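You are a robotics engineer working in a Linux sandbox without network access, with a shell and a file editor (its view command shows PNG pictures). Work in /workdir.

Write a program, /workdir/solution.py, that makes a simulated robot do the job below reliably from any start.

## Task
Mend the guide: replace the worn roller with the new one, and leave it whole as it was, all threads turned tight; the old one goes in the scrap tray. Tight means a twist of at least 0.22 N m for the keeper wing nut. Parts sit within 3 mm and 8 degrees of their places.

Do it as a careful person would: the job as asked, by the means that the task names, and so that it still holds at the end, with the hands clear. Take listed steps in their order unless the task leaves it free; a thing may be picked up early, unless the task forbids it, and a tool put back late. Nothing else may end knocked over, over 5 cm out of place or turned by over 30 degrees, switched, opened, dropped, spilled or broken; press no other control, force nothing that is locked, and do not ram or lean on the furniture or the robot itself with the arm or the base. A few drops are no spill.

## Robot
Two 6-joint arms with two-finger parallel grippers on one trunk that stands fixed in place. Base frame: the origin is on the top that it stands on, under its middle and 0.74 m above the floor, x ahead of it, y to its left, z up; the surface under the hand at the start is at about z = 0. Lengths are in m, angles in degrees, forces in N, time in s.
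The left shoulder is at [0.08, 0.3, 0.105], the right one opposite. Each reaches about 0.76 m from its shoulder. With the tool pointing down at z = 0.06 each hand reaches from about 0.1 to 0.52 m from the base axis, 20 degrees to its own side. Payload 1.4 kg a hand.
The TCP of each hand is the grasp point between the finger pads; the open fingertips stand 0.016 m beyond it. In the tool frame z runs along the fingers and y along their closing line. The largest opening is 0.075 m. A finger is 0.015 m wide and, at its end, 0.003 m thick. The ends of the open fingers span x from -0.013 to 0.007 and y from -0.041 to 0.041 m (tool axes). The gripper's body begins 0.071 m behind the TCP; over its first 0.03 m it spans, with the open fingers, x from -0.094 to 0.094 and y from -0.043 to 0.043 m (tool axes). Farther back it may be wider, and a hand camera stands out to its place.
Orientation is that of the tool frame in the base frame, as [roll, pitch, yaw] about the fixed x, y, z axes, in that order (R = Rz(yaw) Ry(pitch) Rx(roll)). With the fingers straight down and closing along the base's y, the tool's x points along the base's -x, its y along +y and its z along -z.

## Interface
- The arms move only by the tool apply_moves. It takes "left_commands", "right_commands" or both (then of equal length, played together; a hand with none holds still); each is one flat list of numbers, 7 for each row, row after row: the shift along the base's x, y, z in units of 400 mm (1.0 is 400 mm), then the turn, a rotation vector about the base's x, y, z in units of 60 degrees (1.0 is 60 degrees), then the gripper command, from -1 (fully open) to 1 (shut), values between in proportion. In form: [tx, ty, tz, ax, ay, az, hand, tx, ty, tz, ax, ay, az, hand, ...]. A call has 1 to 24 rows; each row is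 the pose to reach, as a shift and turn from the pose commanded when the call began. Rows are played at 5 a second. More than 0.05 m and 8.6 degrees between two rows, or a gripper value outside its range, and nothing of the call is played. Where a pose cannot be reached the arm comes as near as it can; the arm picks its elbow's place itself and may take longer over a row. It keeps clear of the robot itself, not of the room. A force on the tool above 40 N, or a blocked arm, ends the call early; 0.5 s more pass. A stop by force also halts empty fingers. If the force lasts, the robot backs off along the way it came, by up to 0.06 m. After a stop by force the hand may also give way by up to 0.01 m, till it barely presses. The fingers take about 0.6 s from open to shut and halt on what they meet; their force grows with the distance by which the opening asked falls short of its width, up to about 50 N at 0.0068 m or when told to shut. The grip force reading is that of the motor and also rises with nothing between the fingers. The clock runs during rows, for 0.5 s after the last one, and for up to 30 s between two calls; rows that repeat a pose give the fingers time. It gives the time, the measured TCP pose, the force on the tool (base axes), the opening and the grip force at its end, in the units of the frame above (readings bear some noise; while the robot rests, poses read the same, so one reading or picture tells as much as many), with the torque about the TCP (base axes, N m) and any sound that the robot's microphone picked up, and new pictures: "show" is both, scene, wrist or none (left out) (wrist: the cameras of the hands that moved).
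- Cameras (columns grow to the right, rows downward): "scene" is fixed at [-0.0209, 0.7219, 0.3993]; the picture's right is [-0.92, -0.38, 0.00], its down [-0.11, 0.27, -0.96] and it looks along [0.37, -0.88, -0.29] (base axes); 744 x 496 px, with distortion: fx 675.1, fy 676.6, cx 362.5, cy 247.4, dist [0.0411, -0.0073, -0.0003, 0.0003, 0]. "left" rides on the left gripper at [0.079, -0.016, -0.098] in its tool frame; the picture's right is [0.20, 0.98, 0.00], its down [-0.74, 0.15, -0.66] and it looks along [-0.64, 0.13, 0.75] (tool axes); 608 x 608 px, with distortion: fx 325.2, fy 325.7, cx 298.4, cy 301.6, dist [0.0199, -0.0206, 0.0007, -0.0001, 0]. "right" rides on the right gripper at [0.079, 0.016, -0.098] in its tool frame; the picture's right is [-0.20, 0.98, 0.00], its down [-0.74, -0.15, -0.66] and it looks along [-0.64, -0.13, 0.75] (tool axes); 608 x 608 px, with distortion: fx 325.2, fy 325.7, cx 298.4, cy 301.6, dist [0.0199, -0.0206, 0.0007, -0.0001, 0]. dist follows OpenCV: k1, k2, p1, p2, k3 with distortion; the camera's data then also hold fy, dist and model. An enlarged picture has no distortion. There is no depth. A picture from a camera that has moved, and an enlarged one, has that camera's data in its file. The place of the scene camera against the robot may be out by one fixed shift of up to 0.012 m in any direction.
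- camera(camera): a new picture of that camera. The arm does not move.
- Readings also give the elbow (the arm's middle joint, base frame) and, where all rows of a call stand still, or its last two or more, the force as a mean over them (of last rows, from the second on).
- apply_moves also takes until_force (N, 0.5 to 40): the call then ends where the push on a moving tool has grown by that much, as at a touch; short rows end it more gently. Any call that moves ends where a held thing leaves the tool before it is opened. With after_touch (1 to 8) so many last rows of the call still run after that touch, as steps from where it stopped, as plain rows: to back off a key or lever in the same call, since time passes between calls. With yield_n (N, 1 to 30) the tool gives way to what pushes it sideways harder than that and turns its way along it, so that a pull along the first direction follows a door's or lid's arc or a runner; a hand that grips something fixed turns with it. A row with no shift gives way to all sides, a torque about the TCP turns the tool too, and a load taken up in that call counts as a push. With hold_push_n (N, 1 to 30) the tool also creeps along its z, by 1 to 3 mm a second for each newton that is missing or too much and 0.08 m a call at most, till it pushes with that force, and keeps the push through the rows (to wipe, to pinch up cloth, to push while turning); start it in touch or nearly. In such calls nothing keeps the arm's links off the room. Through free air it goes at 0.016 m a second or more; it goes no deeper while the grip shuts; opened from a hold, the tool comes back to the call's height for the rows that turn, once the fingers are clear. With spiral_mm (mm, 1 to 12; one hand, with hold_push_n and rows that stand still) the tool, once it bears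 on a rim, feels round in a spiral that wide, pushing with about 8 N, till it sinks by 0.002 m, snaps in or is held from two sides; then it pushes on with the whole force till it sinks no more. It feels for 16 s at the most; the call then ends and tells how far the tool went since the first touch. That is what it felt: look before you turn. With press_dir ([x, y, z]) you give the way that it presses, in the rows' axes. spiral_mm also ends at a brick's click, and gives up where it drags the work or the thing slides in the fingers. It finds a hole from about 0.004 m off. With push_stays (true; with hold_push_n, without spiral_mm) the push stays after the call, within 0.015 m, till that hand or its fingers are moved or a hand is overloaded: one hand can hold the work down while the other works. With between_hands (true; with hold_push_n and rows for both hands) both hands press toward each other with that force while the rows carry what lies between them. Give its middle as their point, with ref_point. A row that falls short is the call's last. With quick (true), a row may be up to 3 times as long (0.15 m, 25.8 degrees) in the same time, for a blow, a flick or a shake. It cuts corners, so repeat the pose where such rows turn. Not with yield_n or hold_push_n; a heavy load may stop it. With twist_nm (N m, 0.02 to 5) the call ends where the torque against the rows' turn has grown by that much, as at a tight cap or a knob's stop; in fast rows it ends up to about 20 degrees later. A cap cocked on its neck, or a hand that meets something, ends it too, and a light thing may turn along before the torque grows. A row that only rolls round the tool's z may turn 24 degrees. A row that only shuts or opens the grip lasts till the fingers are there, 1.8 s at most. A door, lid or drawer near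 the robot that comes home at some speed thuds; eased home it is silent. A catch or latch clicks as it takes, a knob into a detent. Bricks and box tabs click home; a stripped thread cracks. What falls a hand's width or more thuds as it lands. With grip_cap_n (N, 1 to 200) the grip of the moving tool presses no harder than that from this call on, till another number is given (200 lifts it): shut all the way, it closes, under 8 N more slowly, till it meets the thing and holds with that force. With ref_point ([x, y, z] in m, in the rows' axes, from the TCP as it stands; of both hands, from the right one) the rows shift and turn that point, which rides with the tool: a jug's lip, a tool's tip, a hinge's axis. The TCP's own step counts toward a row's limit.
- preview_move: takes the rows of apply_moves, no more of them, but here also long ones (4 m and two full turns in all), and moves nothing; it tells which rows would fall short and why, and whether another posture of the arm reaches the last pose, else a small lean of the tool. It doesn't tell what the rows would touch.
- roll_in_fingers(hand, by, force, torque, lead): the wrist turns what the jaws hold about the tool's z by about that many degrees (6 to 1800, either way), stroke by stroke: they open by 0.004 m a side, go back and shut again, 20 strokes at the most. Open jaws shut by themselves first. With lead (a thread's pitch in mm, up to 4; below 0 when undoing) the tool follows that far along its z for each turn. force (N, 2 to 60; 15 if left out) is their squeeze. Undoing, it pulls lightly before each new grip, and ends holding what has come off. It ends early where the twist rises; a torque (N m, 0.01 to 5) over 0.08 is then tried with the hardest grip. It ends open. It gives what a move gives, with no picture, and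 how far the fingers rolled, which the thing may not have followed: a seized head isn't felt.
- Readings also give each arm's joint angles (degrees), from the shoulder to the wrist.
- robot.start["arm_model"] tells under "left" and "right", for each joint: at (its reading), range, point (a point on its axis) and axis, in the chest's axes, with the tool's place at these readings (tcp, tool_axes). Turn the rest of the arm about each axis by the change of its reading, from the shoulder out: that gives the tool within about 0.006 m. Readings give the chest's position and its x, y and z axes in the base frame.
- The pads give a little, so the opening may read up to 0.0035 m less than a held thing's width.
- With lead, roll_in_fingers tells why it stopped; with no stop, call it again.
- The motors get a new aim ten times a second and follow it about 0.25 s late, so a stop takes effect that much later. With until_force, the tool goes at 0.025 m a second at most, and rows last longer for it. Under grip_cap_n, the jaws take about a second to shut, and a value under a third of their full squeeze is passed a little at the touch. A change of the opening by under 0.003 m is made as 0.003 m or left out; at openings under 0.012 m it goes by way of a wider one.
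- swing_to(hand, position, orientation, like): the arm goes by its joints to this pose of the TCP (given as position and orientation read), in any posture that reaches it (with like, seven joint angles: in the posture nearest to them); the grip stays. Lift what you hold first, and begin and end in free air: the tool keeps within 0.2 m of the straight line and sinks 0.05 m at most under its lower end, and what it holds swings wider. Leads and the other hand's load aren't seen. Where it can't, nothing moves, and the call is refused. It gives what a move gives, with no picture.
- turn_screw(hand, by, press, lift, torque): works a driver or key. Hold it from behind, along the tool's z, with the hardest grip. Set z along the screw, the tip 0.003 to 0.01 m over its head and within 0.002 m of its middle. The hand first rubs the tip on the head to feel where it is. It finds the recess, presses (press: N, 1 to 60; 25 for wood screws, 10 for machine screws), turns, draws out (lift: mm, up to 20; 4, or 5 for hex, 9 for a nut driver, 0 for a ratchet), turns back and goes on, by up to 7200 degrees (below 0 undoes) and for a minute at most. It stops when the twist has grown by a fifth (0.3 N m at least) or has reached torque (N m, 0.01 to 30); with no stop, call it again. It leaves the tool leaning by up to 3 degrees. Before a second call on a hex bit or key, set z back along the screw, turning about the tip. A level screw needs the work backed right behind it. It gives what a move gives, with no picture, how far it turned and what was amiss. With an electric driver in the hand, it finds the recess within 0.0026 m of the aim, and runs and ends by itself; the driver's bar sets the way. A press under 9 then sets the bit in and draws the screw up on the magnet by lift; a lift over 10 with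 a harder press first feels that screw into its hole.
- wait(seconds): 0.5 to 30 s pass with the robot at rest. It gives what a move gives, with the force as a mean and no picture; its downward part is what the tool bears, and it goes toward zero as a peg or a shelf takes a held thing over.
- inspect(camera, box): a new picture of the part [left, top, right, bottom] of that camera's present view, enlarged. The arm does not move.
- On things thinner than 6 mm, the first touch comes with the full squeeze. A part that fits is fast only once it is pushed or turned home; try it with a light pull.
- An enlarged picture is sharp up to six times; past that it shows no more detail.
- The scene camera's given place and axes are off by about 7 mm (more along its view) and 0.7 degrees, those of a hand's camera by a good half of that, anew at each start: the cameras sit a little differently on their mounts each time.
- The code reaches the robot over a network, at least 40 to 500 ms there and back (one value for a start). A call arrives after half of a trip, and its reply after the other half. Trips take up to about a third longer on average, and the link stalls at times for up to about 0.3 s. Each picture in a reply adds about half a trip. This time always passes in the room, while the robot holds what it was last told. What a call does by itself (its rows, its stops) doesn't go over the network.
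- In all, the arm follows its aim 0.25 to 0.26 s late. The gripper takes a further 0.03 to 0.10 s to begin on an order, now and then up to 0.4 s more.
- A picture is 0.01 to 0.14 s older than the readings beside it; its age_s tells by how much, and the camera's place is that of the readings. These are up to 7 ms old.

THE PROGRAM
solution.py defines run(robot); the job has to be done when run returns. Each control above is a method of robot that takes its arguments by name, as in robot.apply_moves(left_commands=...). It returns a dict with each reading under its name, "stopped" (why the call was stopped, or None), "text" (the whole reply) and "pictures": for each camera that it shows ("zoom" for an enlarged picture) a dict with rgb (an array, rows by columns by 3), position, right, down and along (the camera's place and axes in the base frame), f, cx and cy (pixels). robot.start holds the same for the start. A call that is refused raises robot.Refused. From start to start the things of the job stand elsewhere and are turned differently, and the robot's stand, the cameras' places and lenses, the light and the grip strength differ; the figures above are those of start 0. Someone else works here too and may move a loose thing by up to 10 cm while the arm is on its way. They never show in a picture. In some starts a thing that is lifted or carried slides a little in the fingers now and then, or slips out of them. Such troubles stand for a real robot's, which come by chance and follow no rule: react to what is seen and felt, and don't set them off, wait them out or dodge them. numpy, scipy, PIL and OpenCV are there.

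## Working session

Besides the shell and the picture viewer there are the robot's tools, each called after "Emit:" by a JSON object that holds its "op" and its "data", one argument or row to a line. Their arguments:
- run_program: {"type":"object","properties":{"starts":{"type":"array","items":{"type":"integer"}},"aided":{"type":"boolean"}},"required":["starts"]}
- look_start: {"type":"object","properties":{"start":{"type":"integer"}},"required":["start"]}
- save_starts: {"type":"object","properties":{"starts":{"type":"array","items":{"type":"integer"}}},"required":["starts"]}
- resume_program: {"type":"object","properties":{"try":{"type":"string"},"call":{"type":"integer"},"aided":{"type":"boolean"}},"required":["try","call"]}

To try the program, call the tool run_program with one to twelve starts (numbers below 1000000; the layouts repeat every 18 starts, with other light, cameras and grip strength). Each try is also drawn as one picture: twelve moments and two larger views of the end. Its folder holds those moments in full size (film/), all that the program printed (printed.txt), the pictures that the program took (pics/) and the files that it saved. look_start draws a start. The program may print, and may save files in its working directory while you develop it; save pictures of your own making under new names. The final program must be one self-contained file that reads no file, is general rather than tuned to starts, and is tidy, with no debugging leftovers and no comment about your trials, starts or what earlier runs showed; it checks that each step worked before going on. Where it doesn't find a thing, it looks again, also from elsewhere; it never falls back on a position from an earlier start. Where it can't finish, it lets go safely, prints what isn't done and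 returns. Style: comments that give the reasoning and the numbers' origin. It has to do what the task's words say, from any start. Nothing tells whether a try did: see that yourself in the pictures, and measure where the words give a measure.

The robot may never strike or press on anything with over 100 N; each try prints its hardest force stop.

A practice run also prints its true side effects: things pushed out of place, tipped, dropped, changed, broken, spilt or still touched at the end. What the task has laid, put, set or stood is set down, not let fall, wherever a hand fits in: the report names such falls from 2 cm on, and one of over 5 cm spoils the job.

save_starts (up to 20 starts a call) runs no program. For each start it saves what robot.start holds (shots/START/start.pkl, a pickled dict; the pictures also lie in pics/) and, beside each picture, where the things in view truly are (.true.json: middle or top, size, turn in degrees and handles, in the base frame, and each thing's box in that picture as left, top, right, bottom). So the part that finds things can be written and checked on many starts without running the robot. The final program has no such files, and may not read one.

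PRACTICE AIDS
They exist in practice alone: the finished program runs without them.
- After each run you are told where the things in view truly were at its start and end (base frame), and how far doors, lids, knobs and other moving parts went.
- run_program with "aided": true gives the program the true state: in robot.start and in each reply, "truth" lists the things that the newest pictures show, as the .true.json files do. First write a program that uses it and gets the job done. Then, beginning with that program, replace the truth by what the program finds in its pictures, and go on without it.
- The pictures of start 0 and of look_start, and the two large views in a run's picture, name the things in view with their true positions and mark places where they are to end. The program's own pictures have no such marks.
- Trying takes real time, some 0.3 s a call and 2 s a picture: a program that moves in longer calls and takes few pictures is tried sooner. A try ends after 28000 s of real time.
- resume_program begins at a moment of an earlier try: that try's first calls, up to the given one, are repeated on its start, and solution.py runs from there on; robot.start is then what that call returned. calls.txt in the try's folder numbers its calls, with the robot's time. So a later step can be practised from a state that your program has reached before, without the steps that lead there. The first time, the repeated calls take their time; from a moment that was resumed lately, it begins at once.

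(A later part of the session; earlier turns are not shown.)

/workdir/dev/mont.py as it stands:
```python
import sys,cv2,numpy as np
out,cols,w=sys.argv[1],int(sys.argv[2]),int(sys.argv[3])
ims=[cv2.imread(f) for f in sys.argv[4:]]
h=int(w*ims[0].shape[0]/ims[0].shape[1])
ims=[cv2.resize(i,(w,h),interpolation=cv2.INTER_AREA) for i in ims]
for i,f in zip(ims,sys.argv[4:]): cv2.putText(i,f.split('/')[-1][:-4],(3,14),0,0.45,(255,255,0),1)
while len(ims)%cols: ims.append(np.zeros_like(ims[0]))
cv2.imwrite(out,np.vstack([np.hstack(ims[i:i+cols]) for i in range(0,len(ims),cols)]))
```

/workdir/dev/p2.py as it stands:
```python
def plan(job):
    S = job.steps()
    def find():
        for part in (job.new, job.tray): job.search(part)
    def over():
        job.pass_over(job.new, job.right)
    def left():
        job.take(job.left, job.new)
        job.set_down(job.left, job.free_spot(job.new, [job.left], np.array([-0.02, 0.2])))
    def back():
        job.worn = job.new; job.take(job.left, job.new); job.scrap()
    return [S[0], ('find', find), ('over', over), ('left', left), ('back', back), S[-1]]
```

```bash
cd /workdir; cut -c1-210 runs/014_start0/log.txt | sed -n 20,135p
```

```text
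play_steps rows 1 yaw -40.0 lag [-0.0 0.4 -0.3 | 0.0 0.1 0.1] #11 t 31 F [-1.1, 0.2, -0.4] M [0.02, 0.0, 0.01] gap 74.9 gf 0 
=== 1 find #11 t31 real 56
SEARCH #11 t31 new roller
  WITHDRAW #11 t31
    settle tip [7.7 214.5 166.7] miss [0.2 -0.1 0.8 | 0.1 -0.1 -0.1] #12 t 36 F [-0.7, -0.6, -1.1] M [0.02, -0.03, -0.03] gap 74.9 gf 0 sag [ 0.1 -0.1  0.1 -0.1  0.   0.1]
  WAKE #12 t36 right
    wake tip [-30.7 -372.7 163.9] miss [-0.4 -0.2 -1.1 | -0.1 0.3 0.1] #13 t 41 F [0.5, 0.0, 0.5] M [0.01, 0.02, -0.01] gap 74.9 gf 0
    fingers True [3.0 1.1 -3.5 | 0.1 -0.4 0.1]
  settle tip [-114.6 -117.2 164.4] miss [-0.9 -0.1 -0.6 | 0.1 0.1 0.0] #15 t 47 F [-0.7, 0.1, -0.4] M [0.01, 0.03, 0.03] gap 74.9 gf 0 sag [0. 0. 0. 0. 0. 0.]
  fit guide #16 0.77 n1365 moved [-1.3 -19.6 -16.4 | -3.0 3.0 -4.5]
  settle tip [-102.2 -45.4 163.8] miss [0.8 -0.6 -1.2 | -0.1 0.1 -0.1] #17 t 51 F [0.7, 1.2, 0.8] M [-0.02, 0.02, 0.01] gap 74.9 gf 0 sag [-0.   0.  -0.1  0.   0.  -0. ]
  fit guide #18 0.77 n1268 moved [1.1 -1.0 2.6 | 0.3 0.4 -0.1]
  search rows 0 yaw 58.0 lag [0.8 -0.6 -1.1 | -0.1 0.1 -0.1] #19 t 53 F [0.8, 0.5, 0.9] M [-0.04, 0.0, -0.02] gap 74.9 gf 0 
  settle tip [-114.5 -251.9 165.1] miss [0.9 0.1 0.1 | 0.0 -0.2 -0.2] #20 t 58 F [-0.3, -1.1, -1.8] M [0.03, 0.02, 0.01] gap 74.9 gf 0 sag [ 0.   0.  -0.1  0.   0.  -0. ]
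  SPOT #20 t58 right new roller [-30.0 -200.0]
    fit roller #21 0.85 n191 moved [0.6 2.1 -2.5 | -0.3 -0.8 0.0] (-93.9 -230.0 7.5 yaw 0.0 tilt 0.8) true mid [-87.0 -229.0 32.0] yaw -54 tilt 0 err [-7.2 -0.9 -2.5]
    fit roller #21 0.48 n187 moved [-5.4 1.2 -1.2 | 5.5 8.6 -1.0] (168.1 -138.5 8.8 yaw -0.6 tilt 10.2) true mid [0.0 -44.0 52.0] yaw -90 tilt 0 err [171.4 -96.6 -21.6]
    fit roller #21 0.44 n185 moved [-16.0 15.4 6.4 | 7.8 19.7 -0.1] (28.1 -138.1 16.4 yaw 1.3 tilt 21.1) true mid [0.0 -44.0 52.0] yaw -90 tilt 0 err [35.5 -97.0 -15.1]
    fit roller #21 0.25 n185 moved [-7.1 -13.9 5.9 | 1.8 19.9 0.2] (27.8 -366.1 15.9 yaw 0.5 tilt 20.0) true mid [-87.0 -229.0 32.0] yaw -54 tilt 0 err [122.3 -137.7 4.6]
    fit roller #21 0.63 n140 moved [-23.6 5.0 11.0 | -1.0 26.3 0.0] (122.2 -125.5 21.0 yaw -0.2 tilt 26.3) true mid [0.0 -44.0 52.0] yaw -90 tilt 0 err [131.9 -81.1 -11.2]
    fit roller #21 0.61 n140 moved [-11.3 -8.2 11.7 | -0.4 26.2 0.0] (120.7 -110.9 21.7 yaw -0.1 tilt 26.2) true mid [0.0 -44.0 52.0] yaw -90 tilt 0 err [130.4 -66.7 -10.5]
    fit roller #22 0.78 n168 moved [0.1 0.4 -1.0 | -0.2 1.1 -0.0] (-93.7 -229.6 6.5 yaw 0.0 tilt 0.6) true mid [-87.0 -229.0 32.0] yaw -54 tilt 0 err [-6.6 -0.4 -3.5]
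  -> True
SEARCH #22 t58 scrap tray
  search rows 0 yaw 31.1 lag [1.0 0.3 0.1 | 0.0 -0.1 -0.2] #23 t 61 F [-0.1, -0.5, -1.0] M [0.0, -0.02, 0.01] gap 74.9 gf 0 
  settle tip [-115.2 -252.5 166.1] miss [0.2 -0.5 1.1 | 0.0 -0.1 -0.1] #24 t 64 F [-0.8, 0.0, -1.1] M [-0.07, -0.02, -0.01] gap 74.9 gf 0 sag [ 0.   0.  -0.1  0.1 -0.  -0. ]
  SPOT #24 t64 right scrap tray [-30.0 -200.0]
    fit tray #25 0.56 n461 moved [49.9 -24.7 -0.0 | 2.7 -1.1 -0.9] (245.6 -100.2 10.0 yaw 100.4 tilt 3.0) true mid [60.0 -235.0 24.0] yaw -90 tilt 0 err [185.3 134.1 -0.0]
    fit tray #25 0.68 n422 moved [4.9 1.1 -7.7 | -0.7 1.2 -11.3] (58.9 -236.5 2.3 yaw 89.9 tilt 1.4) true mid [60.0 -235.0 24.0] yaw -90 tilt 0 err [-0.8 -1.3 -7.7]
    fit tray #25 0.54 n423 moved [56.7 17.3 -1.3 | 4.3 -3.0 -1.5] (252.4 -98.7 8.7 yaw 99.8 tilt 5.2) true mid [60.0 -235.0 24.0] yaw -90 tilt 0 err [191.7 135.2 -1.4]
    fit tray #25 0.65 n422 moved [26.5 21.2 -7.4 | -0.8 -0.1 11.1] (60.2 -236.5 2.6 yaw 89.8 tilt 0.8) true mid [60.0 -235.0 24.0] yaw -90 tilt 0 err [0.2 -1.3 -7.4]
    fit tray #25 0.49 n445 moved [50.6 63.9 6.6 | 4.7 -0.6 2.8] (185.6 -72.4 16.6 yaw 104.1 tilt 4.7) true mid [60.0 -235.0 24.0] yaw -90 tilt 0 err [125.5 161.4 6.5]
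    fit tray #25 0.68 n422 moved [25.1 1.0 -7.6 | -0.5 1.3 11.1] (58.8 -236.5 2.4 yaw 89.9 tilt 1.4) true mid [60.0 -235.0 24.0] yaw -90 tilt 0 err [-0.9 -1.3 -7.6]
    fit tray #26 0.62 n410 moved [0.1 0.6 1.0 | -0.0 -2.8 0.1] (59.0 -235.9 3.3 yaw 90.0 tilt 1.7) true mid [60.0 -235.0 24.0] yaw -90 tilt 0 err [-1.4 -0.8 -6.7]
  -> True
play_steps rows 1 yaw 31.3 lag [0.3 -0.4 1.2 | 0.1 -0.2 -0.1] #27 t 68 F [-0.5, -0.9, -0.8] M [0.03, -0.01, -0.02] gap 74.9 gf 0 
=== 2 over #27 t68 real 117
PASS_OVER #27 t68 new roller right
  TAKE #27 t68 right new roller
    settle tip [-94.0 -229.6 63.1] miss [-0.5 -0.2 0.3 | -0.0 0.1 -0.1] #28 t 73 F [0.7, 0.1, -0.6] M [0.02, -0.01, 0.01] gap 68.0 gf 0 sag [ 0.   0.  -0.1  0.1 -0.  -0. ]
    fit roller #29 0.73 n162 moved [1.1 2.3 1.1 | 0.1 -0.1 -0.0] (-92.6 -227.3 7.7 yaw 33.1 tilt 0.5) true mid [-87.0 -229.0 32.0] yaw -54 tilt 0 err [-5.5 1.8 -2.3]
    slide tip [-92.5 -228.2 34.4] miss [-0.1 -1.0 1.8 | 0.1 -0.1 -0.3] #30 t 76 F [1.0, 0.5, 0.0] M [0.05, 0.02, 0.0] gap 68.0 gf 0
    take tip [-93.8 -227.3 33.3] miss [-1.3 -0.2 0.7 | 0.1 -0.1 0.0] #31 t 79 F [0.2, -0.8, -0.2] M [-0.02, -0.01, 0.05] gap 68.0 gf 0
    take rows 0 yaw 33.6 lag [-1.3 -0.1 0.7 | 0.1 -0.1 0.1] #32 t 81 F [0.4, -0.7, -0.1] M [0.02, 0.02, 0.03] gap 45.9 gf 50 
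    LIFT #32 t81 right new roller
  SET_DOWN #32 t81 right (-120.0 -75.0 10.0 yaw 57.7 tilt 0.0)
    settle tip [-121.3 -77.5 50.9] miss [-0.7 -1.5 -0.8 | -0.2 0.1 -0.2] #33 t 86 F [-0.3, 0.8, -1.0] M [0.0, 0.02, 0.0] gap 45.9 gf 49 sag [ 0.   0.  -0.   0.  -0.  -0.1]
    fit roller #34 0.71 n144 moved [-0.3 -0.1 0.3 | 0.1 0.0 -0.0] (-120.7 -76.3 25.2 yaw 57.6 tilt 0.2) true mid [-120.0 -79.0 47.0] yaw -30 tilt 0 err [-0.7 2.7 0.2]
    slide tip [-121.1 -76.5 36.1] miss [-0.7 -0.8 5.7 | 0.3 -0.1 -0.0] #35 t 89 F [-1.0, -0.1, 2.9] M [-0.11, 0.04, -0.01] gap 45.9 gf 50
    LET_GO #35 t89 right 0.031
      let_go rows 1 yaw 57.6 lag [0.1 -0.1 0.1 | -0.0 -0.0 -0.0] #36 t 90 F [0.7, 0.5, -0.4] M [0.0, 0.03, 0.01] gap 45.9 gf 50 
      slide tip [-120.7 -77.0 65.0] miss [0.2 -0.3 -2.2 | 0.1 0.0 0.1] #37 t 93 F [-0.4, 0.4, -0.6] M [-0.03, -0.01, 0.0] gap 60.1 gf 0
    fit roller #38 0.70 n153 moved [0.6 -0.1 0.6 | 0.1 -0.0 0.5] (-120.1 -75.8 10.6 yaw 58.1 tilt 0.1) true mid [-119.0 -79.0 32.0] yaw -30 tilt 0 err [-1.1 3.1 0.6]
play_steps rows 1 yaw 57.7 lag [0.2 -0.4 -2.2 | 0.1 0.0 0.1] #39 t 94 F [1.0, 0.7, -0.8] M [0.02, 0.01, 0.01] gap 60.1 gf 0 
=== 3 left #39 t94 real 166
TAKE #39 t94 left new roller
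  WITHDRAW #39 t94
    settle tip [-25.5 -378.5 165.2] miss [0.2 0.1 1.2 | -0.1 0.2 -0.2] #41 t 101 F [0.4, 0.7, 0.0] M [-0.02, 0.03, -0.02] gap 60.1 gf 0 sag [ 0.1  0.1 -0.1  0.  -0.  -0.1]
  settle tip [-119.8 -75.6 66.8] miss [0.3 0.3 0.1 | 0.2 -0.0 0.1] #43 t 108 F [0.7, 0.4, 0.1] M [0.04, -0.01, 0.03] gap 68.0 gf 0 sag [ 0.  -0.1  0.1 -0.1  0.   0.1]
  fit roller #44 0.67 n145 moved [-2.6 -3.3 2.0 | -0.5 0.2 -0.0] (-122.6 -79.1 12.5 yaw -63.5 tilt 0.5) true mid [-119.0 -79.0 32.0] yaw -30 tilt 0 err [-3.5 0.0 2.5]
  slide tip [-122.6 -78.7 39.8] miss [-0.0 0.3 2.3 | -0.5 -0.2 -0.0] #45 t 111 F [-1.0, 1.0, -0.2] M [-0.02, 0.02, 0.0] gap 68.0 gf 0
  take tip [-122.7 -78.7 37.2] miss [-0.2 0.3 -0.3 | 0.0 -0.0 -0.1] #46 t 114 F [0.1, -0.7, -0.2] M [-0.01, -0.01, -0.02] gap 68.0 gf 0
  take rows 0 yaw -64.2 lag [-0.4 0.3 -0.4 | -0.0 0.0 -0.1] #47 t 116 F [0.0, -0.6, 0.9] M [0.0, 0.01, 0.0] gap 45.9 gf 50 
  LIFT #47 t116 left new roller
SET_DOWN #47 t116 left (-15.0 195.0 10.0 yaw -7.5 tilt 0.0)
  settle tip [-15.2 195.1 51.4] miss [0.2 0.0 0.8 | 0.1 0.1 0.2] #49 t 123 F [-0.1, 0.0, -0.4] M [0.04, -0.02, 0.01] gap 45.9 gf 50 sag [ 0.  -0.1  0.1 -0.2  0.   0.1]
  fit roller #50 0.74 n153 moved [0.3 0.3 0.2 | -0.0 0.2 0.0] (-14.6 195.4 26.5 yaw -7.3 tilt 0.3) true mid [-18.0 196.0 50.0] yaw 27 tilt 0 err [3.5 -0.7 -1.5]
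  slide tip [-16.8 194.7 33.9] miss [-1.0 -0.1 4.5 | -0.1 -0.4 -0.1] #51 t 126 F [-0.2, 0.5, 3.1] M [0.07, 0.11, 0.0] gap 45.9 gf 49
  LET_GO #51 t126 left 0.031
    let_go rows 1 yaw -7.5 lag [-0.0 0.1 0.2 | 0.0 -0.0 0.1] #52 t 127 F [1.0, -0.9, -0.2] M [0.04, 0.03, 0.04] gap 45.9 gf 50 
    slide tip [-17.9 194.3 63.2] miss [-1.1 -0.5 -1.9 | -0.2 0.2 -0.2] #53 t 130 F [-0.1, 0.2, -0.8] M [-0.01, 0.01, 0.01] gap 59.7 gf 0
  fit roller #54 0.67 n166 moved [-0.2 0.4 -1.0 | 0.5 0.5 -0.0] (-16.0 195.3 9.0 yaw -7.5 tilt 0.7) true mid [-19.0 196.0 32.0] yaw 27 tilt 0 err [3.2 -0.9 -1.0]
play_steps rows 1 yaw -7.7 lag [-1.0 -0.4 -1.8 | -0.2 0.2 -0.2] #55 t 131 F [0.2, 0.1, -0.4] M [-0.02, -0.02, 0.0] gap 59.7 gf 0 
=== 4 back #55 t131 real 239
TAKE #55 t131 left new roller
  settle tip [-16.2 194.9 65.4] miss [-0.4 -0.2 0.2 | -0.1 -0.1 -0.1] #56 t 135 F [-0.2, -0.3, -0.9] M [0.02, 0.0, -0.01] gap 67.7 gf 0 sag [ 0.  -0.1  0.2 -0.2 -0.   0.1]
  fit roller #57 0.68 n170 moved [-0.2 -0.1 -0.2 | 0.0 0.0 0.0] (-16.2 195.2 8.8 yaw -7.5 tilt 0.7) true mid [-19.0 196.0 32.0] yaw 27 tilt 0 err [3.0 -1.0 -1.2]
  slide tip [-14.9 194.6 37.5] miss [1.1 -0.4 3.7 | -0.2 -0.6 -0.0] #58 t 139 F [0.2, 0.3, -0.1] M [-0.02, 0.01, 0.03] gap 67.7 gf 0
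  take tip [-16.6 194.5 33.9] miss [-0.6 -0.5 0.2 | 0.0 -0.0 -0.1] #59 t 142 F [0.2, -1.0, -0.4] M [0.0, 0.05, 0.01] gap 67.7 gf 0
  take rows 0 yaw -7.6 lag [-0.6 -0.6 0.1 | 0.0 -0.0 -0.1] #60 t 143 F [-1.4, 0.3, 1.4] M [-0.02, 0.0, 0.04] gap 45.9 gf 50 
  LIFT #60 t143 left new roller
PASS_OVER #60 t143 new roller left
  TAKE #60 t143 left new roller
  SET_DOWN #60 t143 left (-120.0 -75.0 10.0 yaw -63.4 tilt 0.0)
    settle tip [-119.9 -73.5 50.4] miss [0.4 1.1 -0.7 | 0.4 0.1 0.2] #62 t 150 F [0.3, 0.2, -0.5] M [-0.01, -0.03, 0.03] gap 45.9 gf 50 sag [ 0.  -0.1  0.2 -0.2 -0.   0.1]
    fit roller #63 0.71 n142 moved [0.5 -0.3 0.4 | -0.1 -0.0 0.0] (-118.8 -73.4 25.0 yaw -63.3 tilt 0.3) true mid [-115.0 -73.0 45.0] yaw -29 tilt 1 err [-3.8 -0.5 2.0]
    slide tip [-121.2 -74.6 37.1] miss [-0.5 -0.3 7.5 | -0.7 -0.3 -0.1] #64 t 154 F [-0.5, 1.2, 3.0] M [0.06, 0.08, -0.01] gap 45.9 gf 50
    LET_GO #64 t154 left 0.031
      let_go rows 1 yaw -63.4 lag [0.3 0.2 0.4 | -0.0 0.1 0.1] #65 t 154 F [1.2, -1.7, 0.7] M [0.0, 0.03, -0.01] gap 45.9 gf 50 
      slide tip [-121.1 -73.3 63.4] miss [-0.2 1.1 -5.1 | 0.3 0.2 -0.2] #66 t 157 F [0.7, 0.4, -0.5] M [-0.01, 0.04, -0.02] gap 59.7 gf 0
    fit roller #67 0.67 n143 moved [1.1 1.0 2.4 | -0.4 0.3 0.0] (-119.2 -74.5 12.4 yaw -63.4 tilt 0.5) true mid [-115.0 -74.0 32.0] yaw -29 tilt 0 err [-4.1 -0.4 2.4]
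TAKE #67 t157 right new roller
  WITHDRAW #67 t157
    settle tip [8.6 214.7 165.8] miss [1.1 0.1 -0.1 | 0.2 0.0 0.2] #69 t 165 F [0.2, -0.5, 0.5] M [-0.01, 0.03, 0.01] gap 59.7 gf 0 sag [ 0.  -0.1  0.2 -0.3 -0.   0.1]
  settle tip [-118.7 -75.0 69.2] miss [0.4 -0.7 0.6 | 0.7 -0.1 0.4] #71 t 172 F [-0.4, -0.9, 0.4] M [0.03, -0.03, 0.03] gap 68.0 gf 0 sag [ 0.   0.   0.  -0.1 -0.1 -0.1]
  fit roller #72 0.66 n154 moved [2.5 4.0 -2.2 | 0.5 -0.3 -0.2] (-116.7 -70.6 10.2 yaw 57.4 tilt 0.1) true mid [-115.0 -74.0 32.0] yaw -29 tilt 0 err [-1.7 3.4 0.2]
  slide tip [-117.7 -70.8 36.1] miss [-1.0 -0.2 0.9 | 0.1 0.1 0.2] #73 t 175 F [0.8, 0.2, 0.6] M [0.01, -0.02, 0.01] gap 68.0 gf 0
  take rows 0 yaw 57.7 lag [-0.8 -0.3 0.9 | 0.1 0.1 0.1] #74 t 177 F [1.2, -0.6, 0.7] M [0.02, -0.02, 0.03] gap 45.9 gf 50 
  LIFT #74 t177 right new roller
settle tip [-34.9 -270.1 164.1] miss [0.2 -0.2 -0.9 | -0.1 0.2 -0.2] #75 t 182 F [0.1, 0.2, -1.1] M [0.0, -0.03, -0.02] gap 45.9 gf 50 sag [ 0.1  0.1 -0.1  0.1  0.  -0. ]
fit tray #76 0.47 n416 moved [-3.6 -1.1 0.3 | -0.7 0.4 -0.5] (55.4 -237.0 3.5 yaw 89.5 tilt 1.8) true mid [60.0 -235.0 24.0] yaw -90 tilt 0 err [-4.9 -1.6 -6.5]
SPOT #76 t182 right scrap tray [59.0 -235.9 3.3]
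  fit tray #77 0.52 n252 moved [-11.9 28.5 -0.6 | -1.3 0.9 0.6] (232.3 -22.2 9.4 yaw 34.4 tilt 1.6) true mid [60.0 -235.0 24.0] yaw -90 tilt 0 err [172.5 213.1 -0.6]
  fit tray #77 0.51 n339 moved [21.7 18.0 2.4 | 1.4 1.5 -8.9] (43.2 -73.2 12.4 yaw 92.3 tilt 2.0) true mid [60.0 -235.0 24.0] yaw -90 tilt 0 err [-16.5 161.4 2.4]
  fit tray #77 0.55 n431 moved [-9.5 -4.5 -5.8 | -1.6 0.4 -11.8] (52.5 -237.4 4.2 yaw 89.4 tilt 1.6) true mid [60.0 -235.0 24.0] yaw -90 tilt 0 err [-7.3 -2.0 -5.8]
  fit tray #77 0.44 n349 moved [3.5 18.7 -3.7 | -1.3 1.7 12.0] (65.5 -72.5 6.3 yaw 90.8 tilt 2.2) true mid [60.0 -235.0 24.0] yaw -90 tilt 0 err [5.9 162.9 -3.7]
  fit tray #77 0.50 n339 moved [1.4 17.3 2.5 | 1.1 1.6 -9.2] (43.2 -73.9 12.5 yaw 92.0 tilt 1.9) true mid [60.0 -235.0 24.0] yaw -90 tilt 0 err [-16.5 160.8 2.5]
  fit tray #77 0.49 n264 moved [-0.2 28.8 1.4 | 1.1 0.4 0.4] (203.5 -42.2 11.4 yaw 34.1 tilt 1.2) true mid [60.0 -235.0 24.0] yaw -90 tilt 0 err [143.6 192.6 1.4]
  fit tray #78 0.48 n421 moved [2.6 0.4 -0.5 | 0.0 -1.6 -0.0] (55.2 -237.0 3.8 yaw 89.4 tilt 1.9) true mid [60.0 -235.0 24.0] yaw -90 tilt 0 err [-5.1 -1.6 -6.3]
  fit tray #79 0.40 n277 moved [-7.3 4.1 -0.7 | 10.6 8.6 0.4] (225.1 -18.1 8.7 yaw 35.2 tilt 13.3) true mid [60.0 -235.0 24.0] yaw -90 tilt 0 err [167.4 214.6 -1.7]
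-> False
SET_DOWN #79 t182 right (-45.0 -270.0 10.0 yaw 20.6 tilt 0.0)
  settle tip [-47.1 -270.6 51.0] miss [-1.5 -0.4 -0.8 | -0.1 0.2 0.1] #80 t 190 F [-0.2, -0.7, -0.6] M [0.02, 0.02, -0.02] gap 45.9 gf 50 sag [ 0.1  0.1 -0.1  0.   0.  -0.1]
  fit roller #81 0.73 n150 moved [-0.2 0.1 0.6 | 0.1 -0.1 0.0] (-46.4 -270.4 25.7 yaw 20.7 tilt 0.2) true mid [-40.0 -271.0 50.0] yaw -66 tilt 0 err [-6.3 0.7 -2.3]
  slide tip [-45.9 -270.6 33.0] miss [-0.6 -0.4 2.7 | 0.0 -0.2 -0.0] #82 t 194 F [0.6, 0.5, 0.1] M [-0.02, 0.01, 0.01] gap 45.9 gf 50
  LET_GO #82 t194 right 0.031
```

```bash
cd /workdir/runs/014_start0; ls o025* o026* o076* pics | head -30; python3 ../../dev/mont.py /tmp/m.png 2 608 $(ls o025_tray* | sed -n 2p) o026_tray* o076_tray* $(ls o021_roller* | head -1); cut -c1-210 log.txt | grep -n -B6 "missed" | head -40
```

```text
o025_tray_20.jpg
o025_tray_21.jpg
o025_tray_22.jpg
o025_tray_23.jpg
o025_tray_24.jpg
o025_tray_25.jpg
o026_tray_26.jpg
o076_tray_37.jpg

pics:
000_left.json
000_left.png
000_right.json
000_right.png
000_scene.json
000_scene.png
002_left.json
002_left.png
005_left.json
005_left.png
008_left.json
008_left.png
011_left.json
011_left.png
013_left.json
013_left.png
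019_right.json
019_right.png
022_right.json
022_right.png
280-  slide tip [-48.4 -287.7 122.4] miss [-16.5 -15.0 85.1 | -7.7 5.0 39.5] #152 t 347 F [-7.0, 3.6, 12.6] M [-1.05, -0.85, -0.29] gap 67.7 gf 0
281-   ! call 153 None ['left hand out of reach, approached as far as the arm can: row 1 (row 1: the arm would meet the other arm; short by 0.055 m and 7.0 degrees)']
282-  take tip [-48.4 -287.7 122.3] miss [-16.5 -15.1 85.0 | -7.7 5.0 39.6] #153 t 348 F [-5.7, 4.0, 11.6] M [-1.01, -0.89, -0.32] gap 67.7 gf 0
283-   ! call 154 None ['left hand out of reach, approached as far as the arm can: row 1 (row 1: the arm would meet the other arm; short by 0.056 m and 7.0 degrees)']
284-  take tip [-48.4 -287.9 122.2] miss [-16.5 -15.2 84.9 | -7.8 5.1 39.5] #154 t 349 F [-6.0, 3.6, 11.3] M [-1.03, -0.87, -0.28] gap 67.7 gf 0
285-  take rows 0 yaw -21.3 lag [-1.0 -1.7 27.4 | -3.3 -0.8 -2.8] #155 t 350 F [0.3, -0.7, 0.3] M [0.01, 0.0, -0.04] gap 0.0 gf 38 
286:PRINT Trying again: the fingers missed the new roller.
--
441-  settle tip [-12.6 -352.6 61.1] miss [24.7 -81.5 -0.5 | 0.1 0.1 -17.5] #230 t 469 F [0.8, 0.7, 0.6] M [-0.03, 0.01, -0.01] gap 68.0 gf 0 sag [ 0.7 -0.7  0.7  0.7 -0.7  0. ]
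442-  fit roller #231 0.76 n147 moved [4.1 -0.3 0.7 | -0.1 -0.2 1.7] (-33.6 -271.5 6.0 yaw 21.5 tilt 0.8) true mid [-24.0 -272.0 32.0] yaw -68 tilt 0 err [-9.4 0.7 -4.0]
443-  slide tip [-7.4 -352.6 36.2] miss [26.0 -81.4 5.2 | 0.3 -0.6 -17.3] #232 t 472 F [-0.1, -0.5, 1.1] M [-0.02, 0.01, -0.02] gap 68.0 gf 0
444-  take tip [-8.4 -352.8 33.3] miss [25.0 -81.5 2.4 | 0.3 -0.1 -17.4] #233 t 476 F [-1.2, -0.3, 0.7] M [0.01, 0.0, 0.02] gap 67.7 gf 0
445-  take tip [-8.5 -352.5 33.3] miss [24.9 -81.2 2.3 | 0.1 -0.2 -17.5] #234 t 479 F [0.0, -0.2, 0.9] M [0.01, 0.0, 0.01] gap 67.7 gf 0
446-  take rows 0 yaw 2.1 lag [24.6 -80.2 2.3 | 0.2 -0.2 -17.4] #235 t 480 F [0.2, 0.3, 1.2] M [0.03, 0.01, 0.0] gap 0.0 gf 39 
447:PRINT Trying again: the fingers missed the new roller.
--
494-  settle tip [-90.4 -160.9 69.0] miss [31.4 -78.5 0.1 | 0.2 0.1 -16.8] #275 t 602 F [-1.0, -0.6, 0.4] M [0.05, 0.01, 0.01] gap 68.0 gf 0 sag [ 0.7  0.7 -0.7  0.7 -0.7 -0.7]
495-  fit roller #276 0.71 n149 moved [1.0 2.4 -4.1 | 0.2 -0.2 1.5] (-120.9 -80.2 8.6 yaw 58.7 tilt 0.3) true mid [-117.0 -82.0 32.0] yaw -111 tilt 0 err [-3.9 1.9 -1.4]
496-  slide tip [-89.5 -158.8 35.6] miss [31.4 -78.8 2.0 | 0.3 0.1 -16.9] #277 t 605 F [0.4, 0.9, -0.3] M [-0.01, 0.02, -0.01] gap 68.0 gf 0
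497-  take tip [-89.7 -159.3 33.7] miss [31.2 -79.3 0.1 | 0.2 0.2 -16.9] #278 t 609 F [-0.4, -0.9, 0.9] M [0.01, -0.01, 0.03] gap 68.0 gf 0
498-  take tip [-89.5 -159.7 33.2] miss [31.4 -79.6 -0.3 | 0.2 0.2 -16.9] #279 t 612 F [0.2, -0.4, -0.3] M [0.02, -0.01, -0.03] gap 68.0 gf 0
499-  take rows 0 yaw 40.4 lag [30.5 -78.8 -0.3 | 0.2 0.1 -16.9] #280 t 613 F [0.1, -0.7, -0.6] M [0.05, 0.0, 0.0] gap 0.0 gf 39 
500:PRINT Trying again: the fingers missed the new roller.
```

View /tmp/m.png

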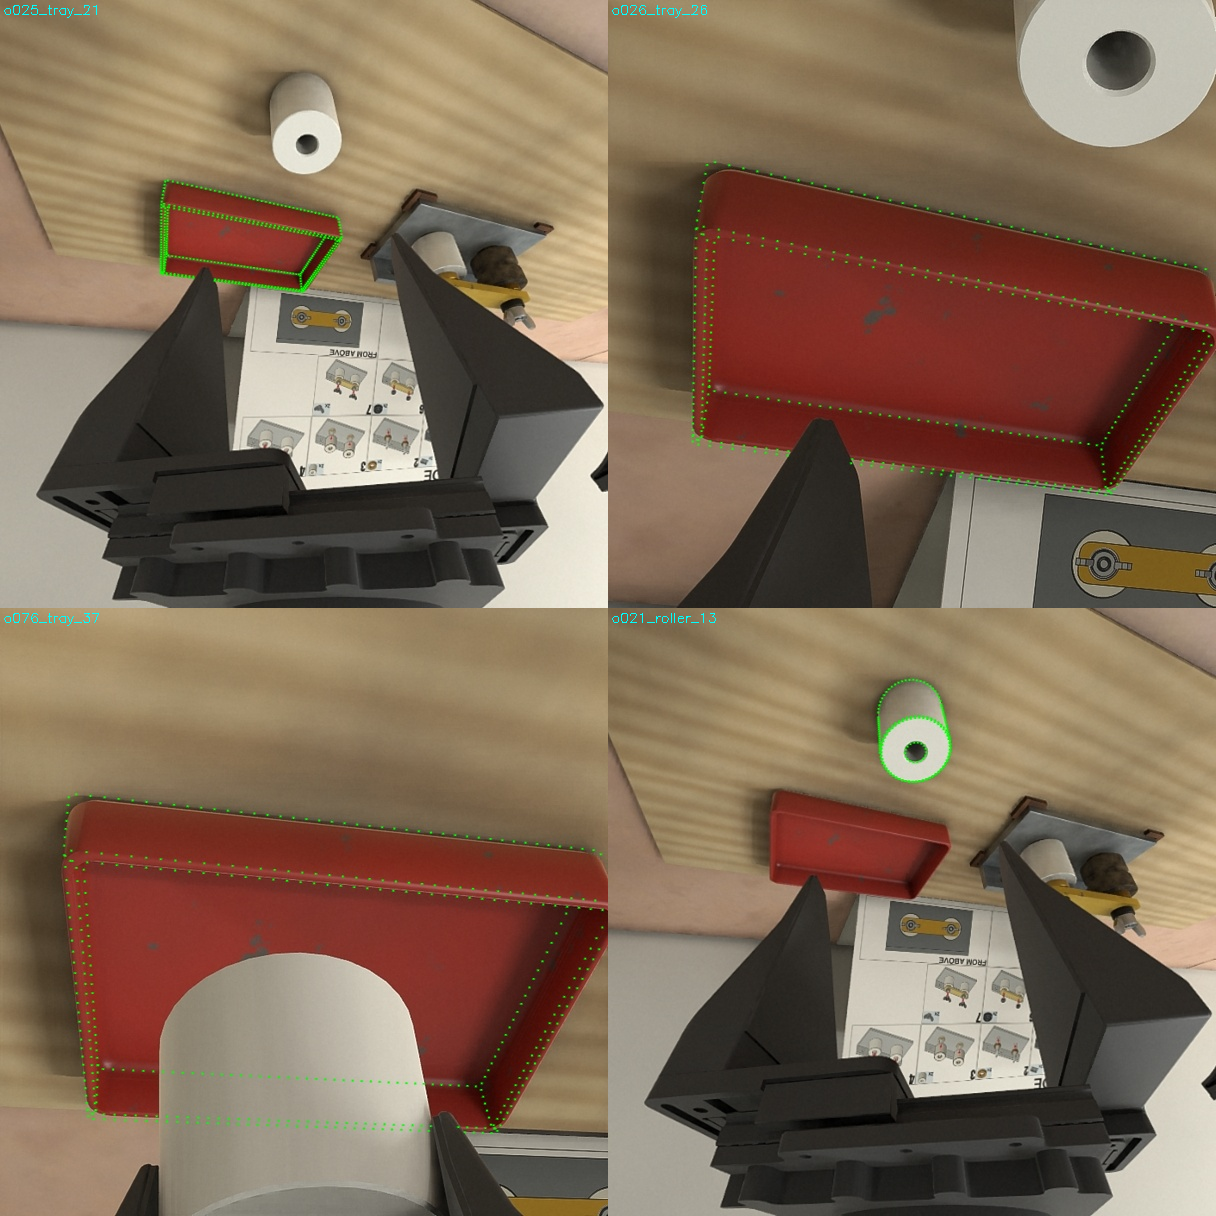

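```bash
cd /workdir/runs; for s in 1 14; do echo == $s; cut -c1-230 014_start$s/log.txt | grep -B9 -A14 "slipped" | head -40; done
```

```text
== 1
  settle tip [-128.7 -260.4 69.0] miss [-0.9 -1.6 3.5 | -0.2 0.1 0.3] #152 t 414 F [1.1, 0.2, -0.3] M [-0.02, -0.02, 0.02] gap 68.0 gf 0 sag [ 0.4  0.7  0.7 -0.7  0.7  0.7]
  settle tip [-130.0 -260.6 69.6] miss [-2.1 -1.8 4.1 | -0.2 0.1 0.3] #153 t 418 F [-0.6, -0.5, -0.9] M [0.0, 0.0, -0.02] gap 68.0 gf 0 sag [ 0.5  0.7  0.7 -0.7  0.7  0.7]
  fit roller #154 0.74 n171 moved [-0.2 0.6 0.1 | -0.0 0.1 -1.0] (-128.0 -258.5 9.5 yaw 15.6 tilt 0.5) true mid [-125.0 -258.0 32.0] yaw 116 tilt 0 err [-3.0 -0.3 -0.5]
  slide tip [-130.9 -260.0 40.5] miss [-2.9 -1.7 6.0 | -0.1 -0.2 0.2] #155 t 422 F [-0.5, 0.8, 0.4] M [-0.03, 0.04, 0.03] gap 68.0 gf 0
  take tip [-131.4 -260.5 38.9] miss [-3.4 -2.2 4.4 | -0.1 0.0 0.4] #156 t 425 F [-0.9, -0.7, 0.4] M [-0.02, -0.04, -0.01] gap 68.0 gf 0
  take tip [-130.9 -259.5 38.0] miss [-2.9 -1.3 3.5 | -0.0 -0.0 0.4] #157 t 429 F [-0.8, -0.5, -0.6] M [0.02, -0.03, -0.01] gap 68.0 gf 0
  take rows 0 yaw 17.1 lag [-2.9 -1.5 3.6 | -0.0 -0.0 0.4] #158 t 431 F [-0.6, 0.2, -0.4] M [0.0, 0.01, 0.0] gap 45.2 gf 54 
  LIFT #158 t431 right new roller
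   ! call 159 stopped in row 8 (right hand): the held thing left the tool; the commanded pose is now the measured one ['stopped in row 8 (right hand): the held thing left the tool; the commanded pose is now the measured one']
PRINT Trying again: the new roller slipped out of the fingers.
RECOVER #159 t434
  recover rows 1 yaw 15.7 lag [-0.1 0.8 -0.3 | -0.0 0.1 0.1] #160 t 435 F [-0.6, -0.7, 0.7] M [0.04, 0.07, 0.02] gap 14.1 gf 0 
  slide tip [-109.2 -253.9 168.3] miss [1.1 1.3 -5.9 | -0.4 0.5 -0.2] #161 t 437 F [-0.6, 1.0, -1.1] M [-0.01, 0.04, -0.01] gap 14.1 gf 0
TAKE #161 t437 left new roller
  SEARCH #161 t437 new roller
    search rows 0 yaw 15.5 lag [1.2 1.5 -5.9 | -0.4 0.5 -0.2] #162 t 439 F [-0.9, -0.1, -0.3] M [0.0, 0.03, 0.02] gap 74.9 gf 0 
    settle tip [-150.9 -266.8 158.3] miss [1.3 -1.1 -6.7 | 0.3 -3.7 -0.2] #163 t 443 F [-1.2, -0.1, -0.4] M [0.02, -0.01, -0.01] gap 74.9 gf 0 sag [ 0.5  0.7  0.7 -0.7  0.7  0.7]
    settle tip [-149.7 -265.4 161.1] miss [2.6 0.3 -3.9 | 0.6 -3.9 -0.2] #164 t 447 F [0.0, -0.5, -0.1] M [-0.01, -0.01, -0.01] gap 74.9 gf 0 sag [ 0.5  0.6  0.5 -0.5  0.5  0.6]
    SPOT #164 t447 right new roller [-128.0 -258.5]
      fit roller #165 0.60 n116 moved [-13.3 -1.1 1.8 | 0.2 29.5 0.0] (80.7 -130.0 11.8 yaw 0.1 tilt 29.5) true mid [0.0 -44.0 52.0] yaw -90 tilt 0 err [91.5 -86.1 -21.1]
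      fit roller #165 0.31 n138 moved [11.1 -0.7 5.7 | 1.0 23.3 0.0] (-10.4 -319.0 15.7 yaw 0.3 tilt 23.3) true mid [-141.0 -256.0 33.0] yaw 107 tilt 90 err [139.3 -63.4 2.9]
      fit roller #165 0.41 n165 moved [5.8 -4.9 11.2 | -0.2 30.3 -0.0] (7.3 -309.4 21.2 yaw -0.1 tilt 30.3) true mid [-141.0 -256.0 33.0] yaw 107 tilt 90 err [159.4 -53.3 7.1]
      fit roller #165 0.39 n191 moved [-3.1 -2.7 -0.2 | -0.0 8.9 3.5] (-149.4 -256.3 9.8 yaw 3.5 tilt 8.9) true mid [-141.0 -256.0 33.0] yaw 107 tilt 90 err [-5.0 -0.2 -1.4]
      fit roller #165 0.41 n132 moved [-3.8 2.6 1.1 | -0.9 12.8 0.2] (39.4 -149.3 11.1 yaw 0.1 tilt 12.8) true mid [0.0 -44.0 52.0] yaw -90 tilt 0 err [44.2 -105.0 -19.5]
== 14
      fit roller #159 0.70 n157 moved [-3.9 6.1 -9.1 | 0.0 0.7 -0.0] (-30.5 -270.6 7.1 yaw 20.5 tilt 0.9) true mid [-28.0 -272.0 32.0] yaw -53 tilt 0 err [-2.2 1.5 -2.9]
      settle tip [-30.8 -269.9 63.6] miss [-0.7 0.5 0.1 | 0.1 -0.1 0.1] #160 t 363 F [1.0, -0.4, 0.3] M [-0.01, 0.0, -0.03] gap 67.7 gf 0 sag [ 0.  -0.1 -0.  -0.1  0.  -0.1]
      fit roller #161 0.70 n168 moved [0.3 0.3 0.3 | 0.0 0.0 -0.8] (-30.2 -270.3 7.4 yaw 21.2 tilt 0.9) true mid [-28.0 -272.0 32.0] yaw -53 tilt 0 err [-1.9 1.9 -2.6]
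      slide tip [-29.4 -269.7 34.1] miss [0.5 0.4 1.7 | 0.1 -0.3 -0.0] #162 t 366 F [-0.3, -0.7, 0.5] M [0.02, 0.02, 0.01] gap 67.7 gf 0
      take tip [-29.8 -270.6 32.9] miss [0.0 -0.4 0.5 | -0.0 -0.1 -0.0] #163 t 370 F [-0.8, -0.4, 0.2] M [-0.01, 0.0, 0.01] gap 67.7 gf 0
      take rows 0 yaw 22.0 lag [-0.0 -0.2 0.6 | 0.0 -0.1 -0.0] #164 t 371 F [-0.9, -0.2, 0.3] M [-0.02, 0.02, -0.01] gap 44.7 gf 51 
      LIFT #164 t371 right new roller
    SET_DOWN #164 t371 right (-120.0 -75.0 10.0 yaw 61.1 tilt 0.0)
   ! call 165 stopped in row 5 (right hand): the held thing left the tool; the commanded pose is now the measured one ['stopped in row 5 (right hand): the held thing left the tool; the commanded pose is now the measured one']
PRINT Trying again: the new roller slipped out of the fingers.
RECOVER #165 t373
  recover rows 1 yaw 35.0 lag [0.0 0.1 0.0 | 0.1 0.1 -0.1] #166 t 374 F [0.4, -0.1, 0.0] M [0.01, -0.05, 0.01] gap 14.0 gf 0 
  slide tip [-59.1 -207.6 131.7] miss [0.2 0.2 -3.1 | -0.1 0.0 0.2] #167 t 378 F [0.1, -0.2, -0.5] M [0.0, 0.01, 0.0] gap 14.0 gf 0
TAKE #167 t378 left new roller
  SEARCH #167 t378 new roller
    search rows 0 yaw 35.2 lag [0.3 0.3 -3.1 | -0.1 0.0 0.2] #168 t 379 F [0.0, -0.1, -0.9] M [-0.01, 0.03, -0.01] gap 74.5 gf 0 
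    settle tip [-98.5 -298.6 163.6] miss [0.3 -0.6 -1.4 | -0.2 0.0 0.0] #169 t 383 F [-0.1, 0.6, 0.1] M [0.04, 0.0, 0.04] gap 74.5 gf 0 sag [ 0.  -0.  -0.1 -0.1  0.  -0.1]
    SPOT #169 t383 right new roller [-30.2 -270.3]
      fit roller #170 0.84 n192 moved [1.0 -0.2 -1.2 | -0.2 -0.4 -0.0] (-33.6 -265.6 8.8 yaw -0.0 tilt 0.5) true mid [-27.0 -265.0 32.0] yaw -53 tilt 0 err [-6.8 -0.5 -1.2]
      fit roller #170 0.59 n136 moved [5.9 6.5 0.6 | 7.7 -5.0 0.0] (151.5 -120.3 10.6 yaw -0.3 tilt 9.2) true mid [0.0 -44.0 52.0] yaw -90 tilt 0 err [149.6 -79.3 -19.7]
      fit roller #170 0.63 n155 moved [2.9 4.5 9.3 | -4.2 19.2 0.0] (185.5 -103.8 19.3 yaw -0.7 tilt 19.7) true mid [0.0 -44.0 52.0] yaw -90 tilt 0 err [192.7 -58.3 -12.0]
      fit roller #170 0.45 n168 moved [-4.7 3.6 3.8 | 5.7 10.9 -0.1] (94.7 -155.5 13.8 yaw 0.5 tilt 12.3) true mid [0.0 -44.0 52.0] yaw -90 tilt 0 err [98.9 -113.7 -16.7]
      fit roller #170 0.41 n138 moved [9.5 0.9 1.1 | 2.2 -8.4 -6.7] (67.4 -338.5 11.1 yaw -6.9 tilt 8.7) true mid [-27.0 -265.0 32.0] yaw -53 tilt 0 err [91.1 -74.1 0.9]
      fit roller #170 0.59 n98 moved [-12.3 5.1 13.5 | 0.9 33.5 0.0] (119.5 -131.0 23.5 yaw 0.3 tilt 33.5) true mid [0.0 -44.0 52.0] yaw -90 tilt 0 err [131.6 -87.3 -10.2]
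```

```bash
cd /workdir/runs; for s in 0 1 2 3 6 7 8 9 10 12 14 17; do echo == $s; awk '/=== 4 back/{exit} /fit guide/ && right{print} /WAKE.*right/{right=1} /=== 2/{right=0} /PRINT|! call/{print} /^ *LIFT/{print last} /fit roller/{last=$0}' 014_start$s/log.txt | cut -c1-200 | sed 's/^ *//' ; done
```

```text
== 0
fit guide #16 0.77 n1365 moved [-1.3 -19.6 -16.4 | -3.0 3.0 -4.5]
fit guide #18 0.77 n1268 moved [1.1 -1.0 2.6 | 0.3 0.4 -0.1]
fit roller #29 0.73 n162 moved [1.1 2.3 1.1 | 0.1 -0.1 -0.0] (-92.6 -227.3 7.7 yaw 33.1 tilt 0.5) true mid [-87.0 -229.0 32.0] yaw -54 tilt 0 err [-5.5 1.8 -2.3]
fit roller #44 0.67 n145 moved [-2.6 -3.3 2.0 | -0.5 0.2 -0.0] (-122.6 -79.1 12.5 yaw -63.5 tilt 0.5) true mid [-119.0 -79.0 32.0] yaw -30 tilt 0 err [-3.5 0.0 2.5]
== 1
fit guide #16 0.74 n1398 moved [-11.7 16.8 -10.1 | -1.0 2.4 5.4]
fit guide #18 0.76 n1294 moved [3.2 -1.5 1.0 | 0.4 0.3 0.4]
! call 47 None ["right hand out of reach, approached as far as the arm can: row 3 (row 3: the arm would meet the robot's body; short by 0.004 m and 1.0 degrees)"]
! call 48 None ["right hand out of reach, approached as far as the arm can: row 2 (row 2: the arm would meet the robot's body; short by 0.01 m and 3.0 degrees)"]
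! call 49 None ["right hand out of reach, approached as far as the arm can: row 2 (row 2: the arm would meet the robot's body; short by 0.01 m and 3.0 degrees)"]
fit roller #46 0.73 n165 moved [1.0 0.6 1.3 | -0.2 -0.2 1.8] (-158.4 -224.3 9.6 yaw 29.9 tilt 0.3) true mid [-155.0 -225.0 32.0] yaw 125 tilt 0 err [-3.4 0.8 -0.4]
fit roller #66 0.67 n126 moved [-0.2 -6.6 0.8 | -0.3 0.3 -0.0] (-137.2 -37.4 11.3 yaw -57.0 tilt 0.2) true mid [-137.0 -33.0 32.0] yaw 151 tilt 0 err [-0.1 -4.4 1.3]
== 2
fit guide #16 0.66 n1378 moved [-2.2 11.0 10.7 | 0.7 -2.0 3.7]
fit guide #18 0.67 n1282 moved [3.4 1.0 0.0 | 0.4 -0.3 -0.1]
fit roller #52 0.71 n164 moved [-2.6 -1.0 1.0 | -0.4 -0.2 1.2] (-79.1 -262.4 8.7 yaw 19.7 tilt 0.6) true mid [-75.0 -257.0 32.0] yaw 66 tilt 0 err [-4.1 -5.2 -1.3]
fit roller #68 0.64 n147 moved [0.1 -4.1 1.4 | -0.7 0.4 -0.4] (-119.1 -33.4 11.8 yaw -61.0 tilt 0.3) true mid [-120.0 -31.0 32.0] yaw 109 tilt 0 err [0.9 -2.3 1.8]
== 3
fit guide #23 0.66 n1376 moved [-0.3 12.3 12.3 | 3.1 -0.0 -4.7]
fit guide #25 0.65 n1307 moved [0.5 1.4 1.9 | 0.2 0.3 -0.1]
fit roller #45 0.61 n145 moved [-0.3 1.4 3.2 | 0.3 0.1 -0.6] (-185.9 -210.4 7.3 yaw 58.2 tilt 18.1) true mid [-191.0 -212.0 28.0] yaw -127 tilt 18 err [-1.8 1.6 0.2]
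fit roller #59 0.69 n131 moved [-3.0 -2.4 2.8 | -0.9 0.7 -0.7] (-136.9 -120.9 11.7 yaw -58.1 tilt 0.6) true mid [-132.0 -120.0 32.0] yaw -130 tilt 0 err [-4.8 -0.8 1.7]
== 6
fit guide #16 0.71 n1407 moved [6.4 -3.3 -9.8 | -3.0 0.8 0.3]
fit guide #18 0.71 n1301 moved [-0.7 0.8 0.8 | 0.4 0.0 0.3]
fit roller #29 0.58 n112 moved [-0.6 2.9 2.1 | 0.2 -0.2 -0.0] (-71.3 -151.2 8.3 yaw 46.0 tilt 0.0) true mid [-72.0 -154.0 32.0] yaw 137 tilt 0 err [0.7 2.8 -1.7]
fit roller #43 0.63 n135 moved [-1.0 -5.4 1.8 | -0.6 0.3 1.8] (-105.2 -79.8 11.6 yaw -58.2 tilt 0.4) true mid [-104.0 -77.0 32.0] yaw 150 tilt 0 err [-1.1 -2.7 1.6]
== 7
fit guide #16 0.74 n1396 moved [4.6 -5.0 1.1 | 1.3 1.3 -6.4]
fit guide #18 0.74 n1309 moved [-1.8 1.1 0.4 | 0.4 0.1 0.2]
fit roller #29 0.71 n159 moved [-1.1 0.9 1.0 | 0.1 -0.1 0.0] (-72.5 -215.3 7.8 yaw 37.3 tilt 0.1) true mid [-72.0 -216.0 32.0] yaw -21 tilt 0 err [-0.4 0.7 -2.2]
fit roller #43 0.69 n143 moved [-0.9 -2.2 2.5 | -0.5 0.3 1.4] (-105.7 -77.9 12.2 yaw -58.7 tilt 0.4) true mid [-104.0 -77.0 32.0] yaw 1 tilt 0 err [-1.6 -0.8 2.2]
== 8
fit guide #17 0.75 n1374 moved [-1.8 6.3 8.7 | 3.5 1.4 2.5]
fit guide #19 0.74 n1241 moved [0.2 0.9 0.8 | 0.2 -0.4 0.3]
fit roller #30 0.63 n120 moved [-1.9 1.5 0.9 | 0.2 -0.1 0.0] (-155.9 -220.5 11.1 yaw 51.2 tilt 0.3) true mid [-156.0 -220.0 32.0] yaw 123 tilt 0 err [0.2 -0.4 1.1]
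fit roller #47 0.70 n149 moved [0.9 0.4 0.3 | -0.1 -0.1 0.0] (-128.3 -124.1 13.4 yaw -54.0 tilt 0.8) true mid [-133.0 -119.0 32.0] yaw 130 tilt 0 err [4.7 -4.8 3.4]
== 9
fit guide #16 0.61 n1373 moved [-9.7 30.7 13.8 | 2.7 -0.9 3.0]
fit guide #18 0.61 n1301 moved [3.8 0.1 -0.7 | 0.6 -0.3 0.1]
fit roller #29 0.58 n118 moved [0.3 1.9 1.1 | 0.1 -0.1 0.5] (-120.7 -172.6 9.3 yaw 46.4 tilt 0.2) true mid [-121.0 -172.0 32.0] yaw 142 tilt 0 err [0.4 -0.6 -0.7]
fit roller #44 0.71 n146 moved [0.2 -3.7 1.1 | -0.5 0.4 0.0] (-105.1 -33.0 12.2 yaw -59.1 tilt 0.5) true mid [-105.0 -30.0 32.0] yaw 158 tilt 0 err [0.1 -3.0 2.2]
== 10
fit guide #17 0.77 n1401 moved [-0.6 14.3 11.2 | 1.7 -1.7 1.7]
fit guide #19 0.78 n1245 moved [0.9 0.8 1.2 | 0.1 0.0 -0.0]
fit roller #30 0.67 n145 moved [-1.4 0.7 0.5 | 0.1 -0.0 0.0] (-125.1 -255.2 9.0 yaw 39.4 tilt 0.3) true mid [-123.0 -254.0 32.0] yaw -97 tilt 0 err [-2.1 -1.1 -1.0]
fit roller #44 0.72 n145 moved [1.6 -3.5 2.3 | -0.4 0.4 -0.0] (-133.3 -121.6 12.4 yaw -56.6 tilt 0.4) true mid [-132.0 -120.0 32.0] yaw -78 tilt 0 err [-1.2 -1.5 2.4]
== 12
fit guide #17 0.78 n1414 moved [12.4 -28.2 -6.4 | 0.7 3.0 -5.7]
fit guide #19 0.79 n1260 moved [-2.9 -0.3 0.0 | 0.1 0.1 -0.1]
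fit roller #30 0.60 n103 moved [-3.8 3.0 1.9 | 0.4 -0.1 0.0] (-116.4 -136.3 9.2 yaw 48.1 tilt 0.1) true mid [-117.0 -139.0 32.0] yaw 50 tilt 0 err [0.6 2.8 -0.8]
fit roller #45 0.67 n147 moved [1.8 -4.5 1.2 | -0.3 -0.0 0.0] (-133.0 -79.5 11.2 yaw -54.4 tilt 0.1) true mid [-134.0 -77.0 32.0] yaw 59 tilt 0 err [1.0 -2.5 1.2]
== 14
fit guide #17 0.75 n1379 moved [11.6 -13.3 -1.9 | -1.2 0.5 2.9]
fit guide #19 0.77 n1270 moved [2.0 -0.1 -0.0 | 0.4 -0.9 0.4]
fit roller #30 0.64 n145 moved [2.8 1.9 1.6 | 0.3 -0.1 0.5] (-138.9 -174.2 8.7 yaw 54.6 tilt 0.5) true mid [-138.0 -176.0 32.0] yaw -17 tilt 0 err [-0.7 1.9 -1.3]
fit roller #45 0.68 n148 moved [2.4 -6.6 1.0 | -0.4 -0.3 -0.0] (-117.1 -80.8 11.9 yaw -58.9 tilt 0.3) true mid [-119.0 -76.0 32.0] yaw -10 tilt 0 err [1.9 -4.7 1.9]
== 17
fit guide #16 0.78 n1385 moved [-13.9 18.6 9.5 | 2.8 0.0 2.7]
fit guide #18 0.79 n1249 moved [-0.3 1.2 1.0 | 0.2 0.1 -0.0]
fit roller #45 0.64 n147 moved [-0.3 2.1 2.5 | 0.3 -0.1 1.0] (-245.3 -145.4 2.0 yaw 70.9 tilt 0.3) true mid [-241.0 -148.0 22.0] yaw -64 tilt 0 err [-4.2 2.5 2.0]
fit roller #60 0.74 n149 moved [3.2 -5.3 1.7 | -0.6 0.1 0.1] (-132.9 -78.7 12.3 yaw -57.5 tilt 0.4) true mid [-134.0 -75.0 32.0] yaw -77 tilt 0 err [1.1 -3.6 2.3]
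```

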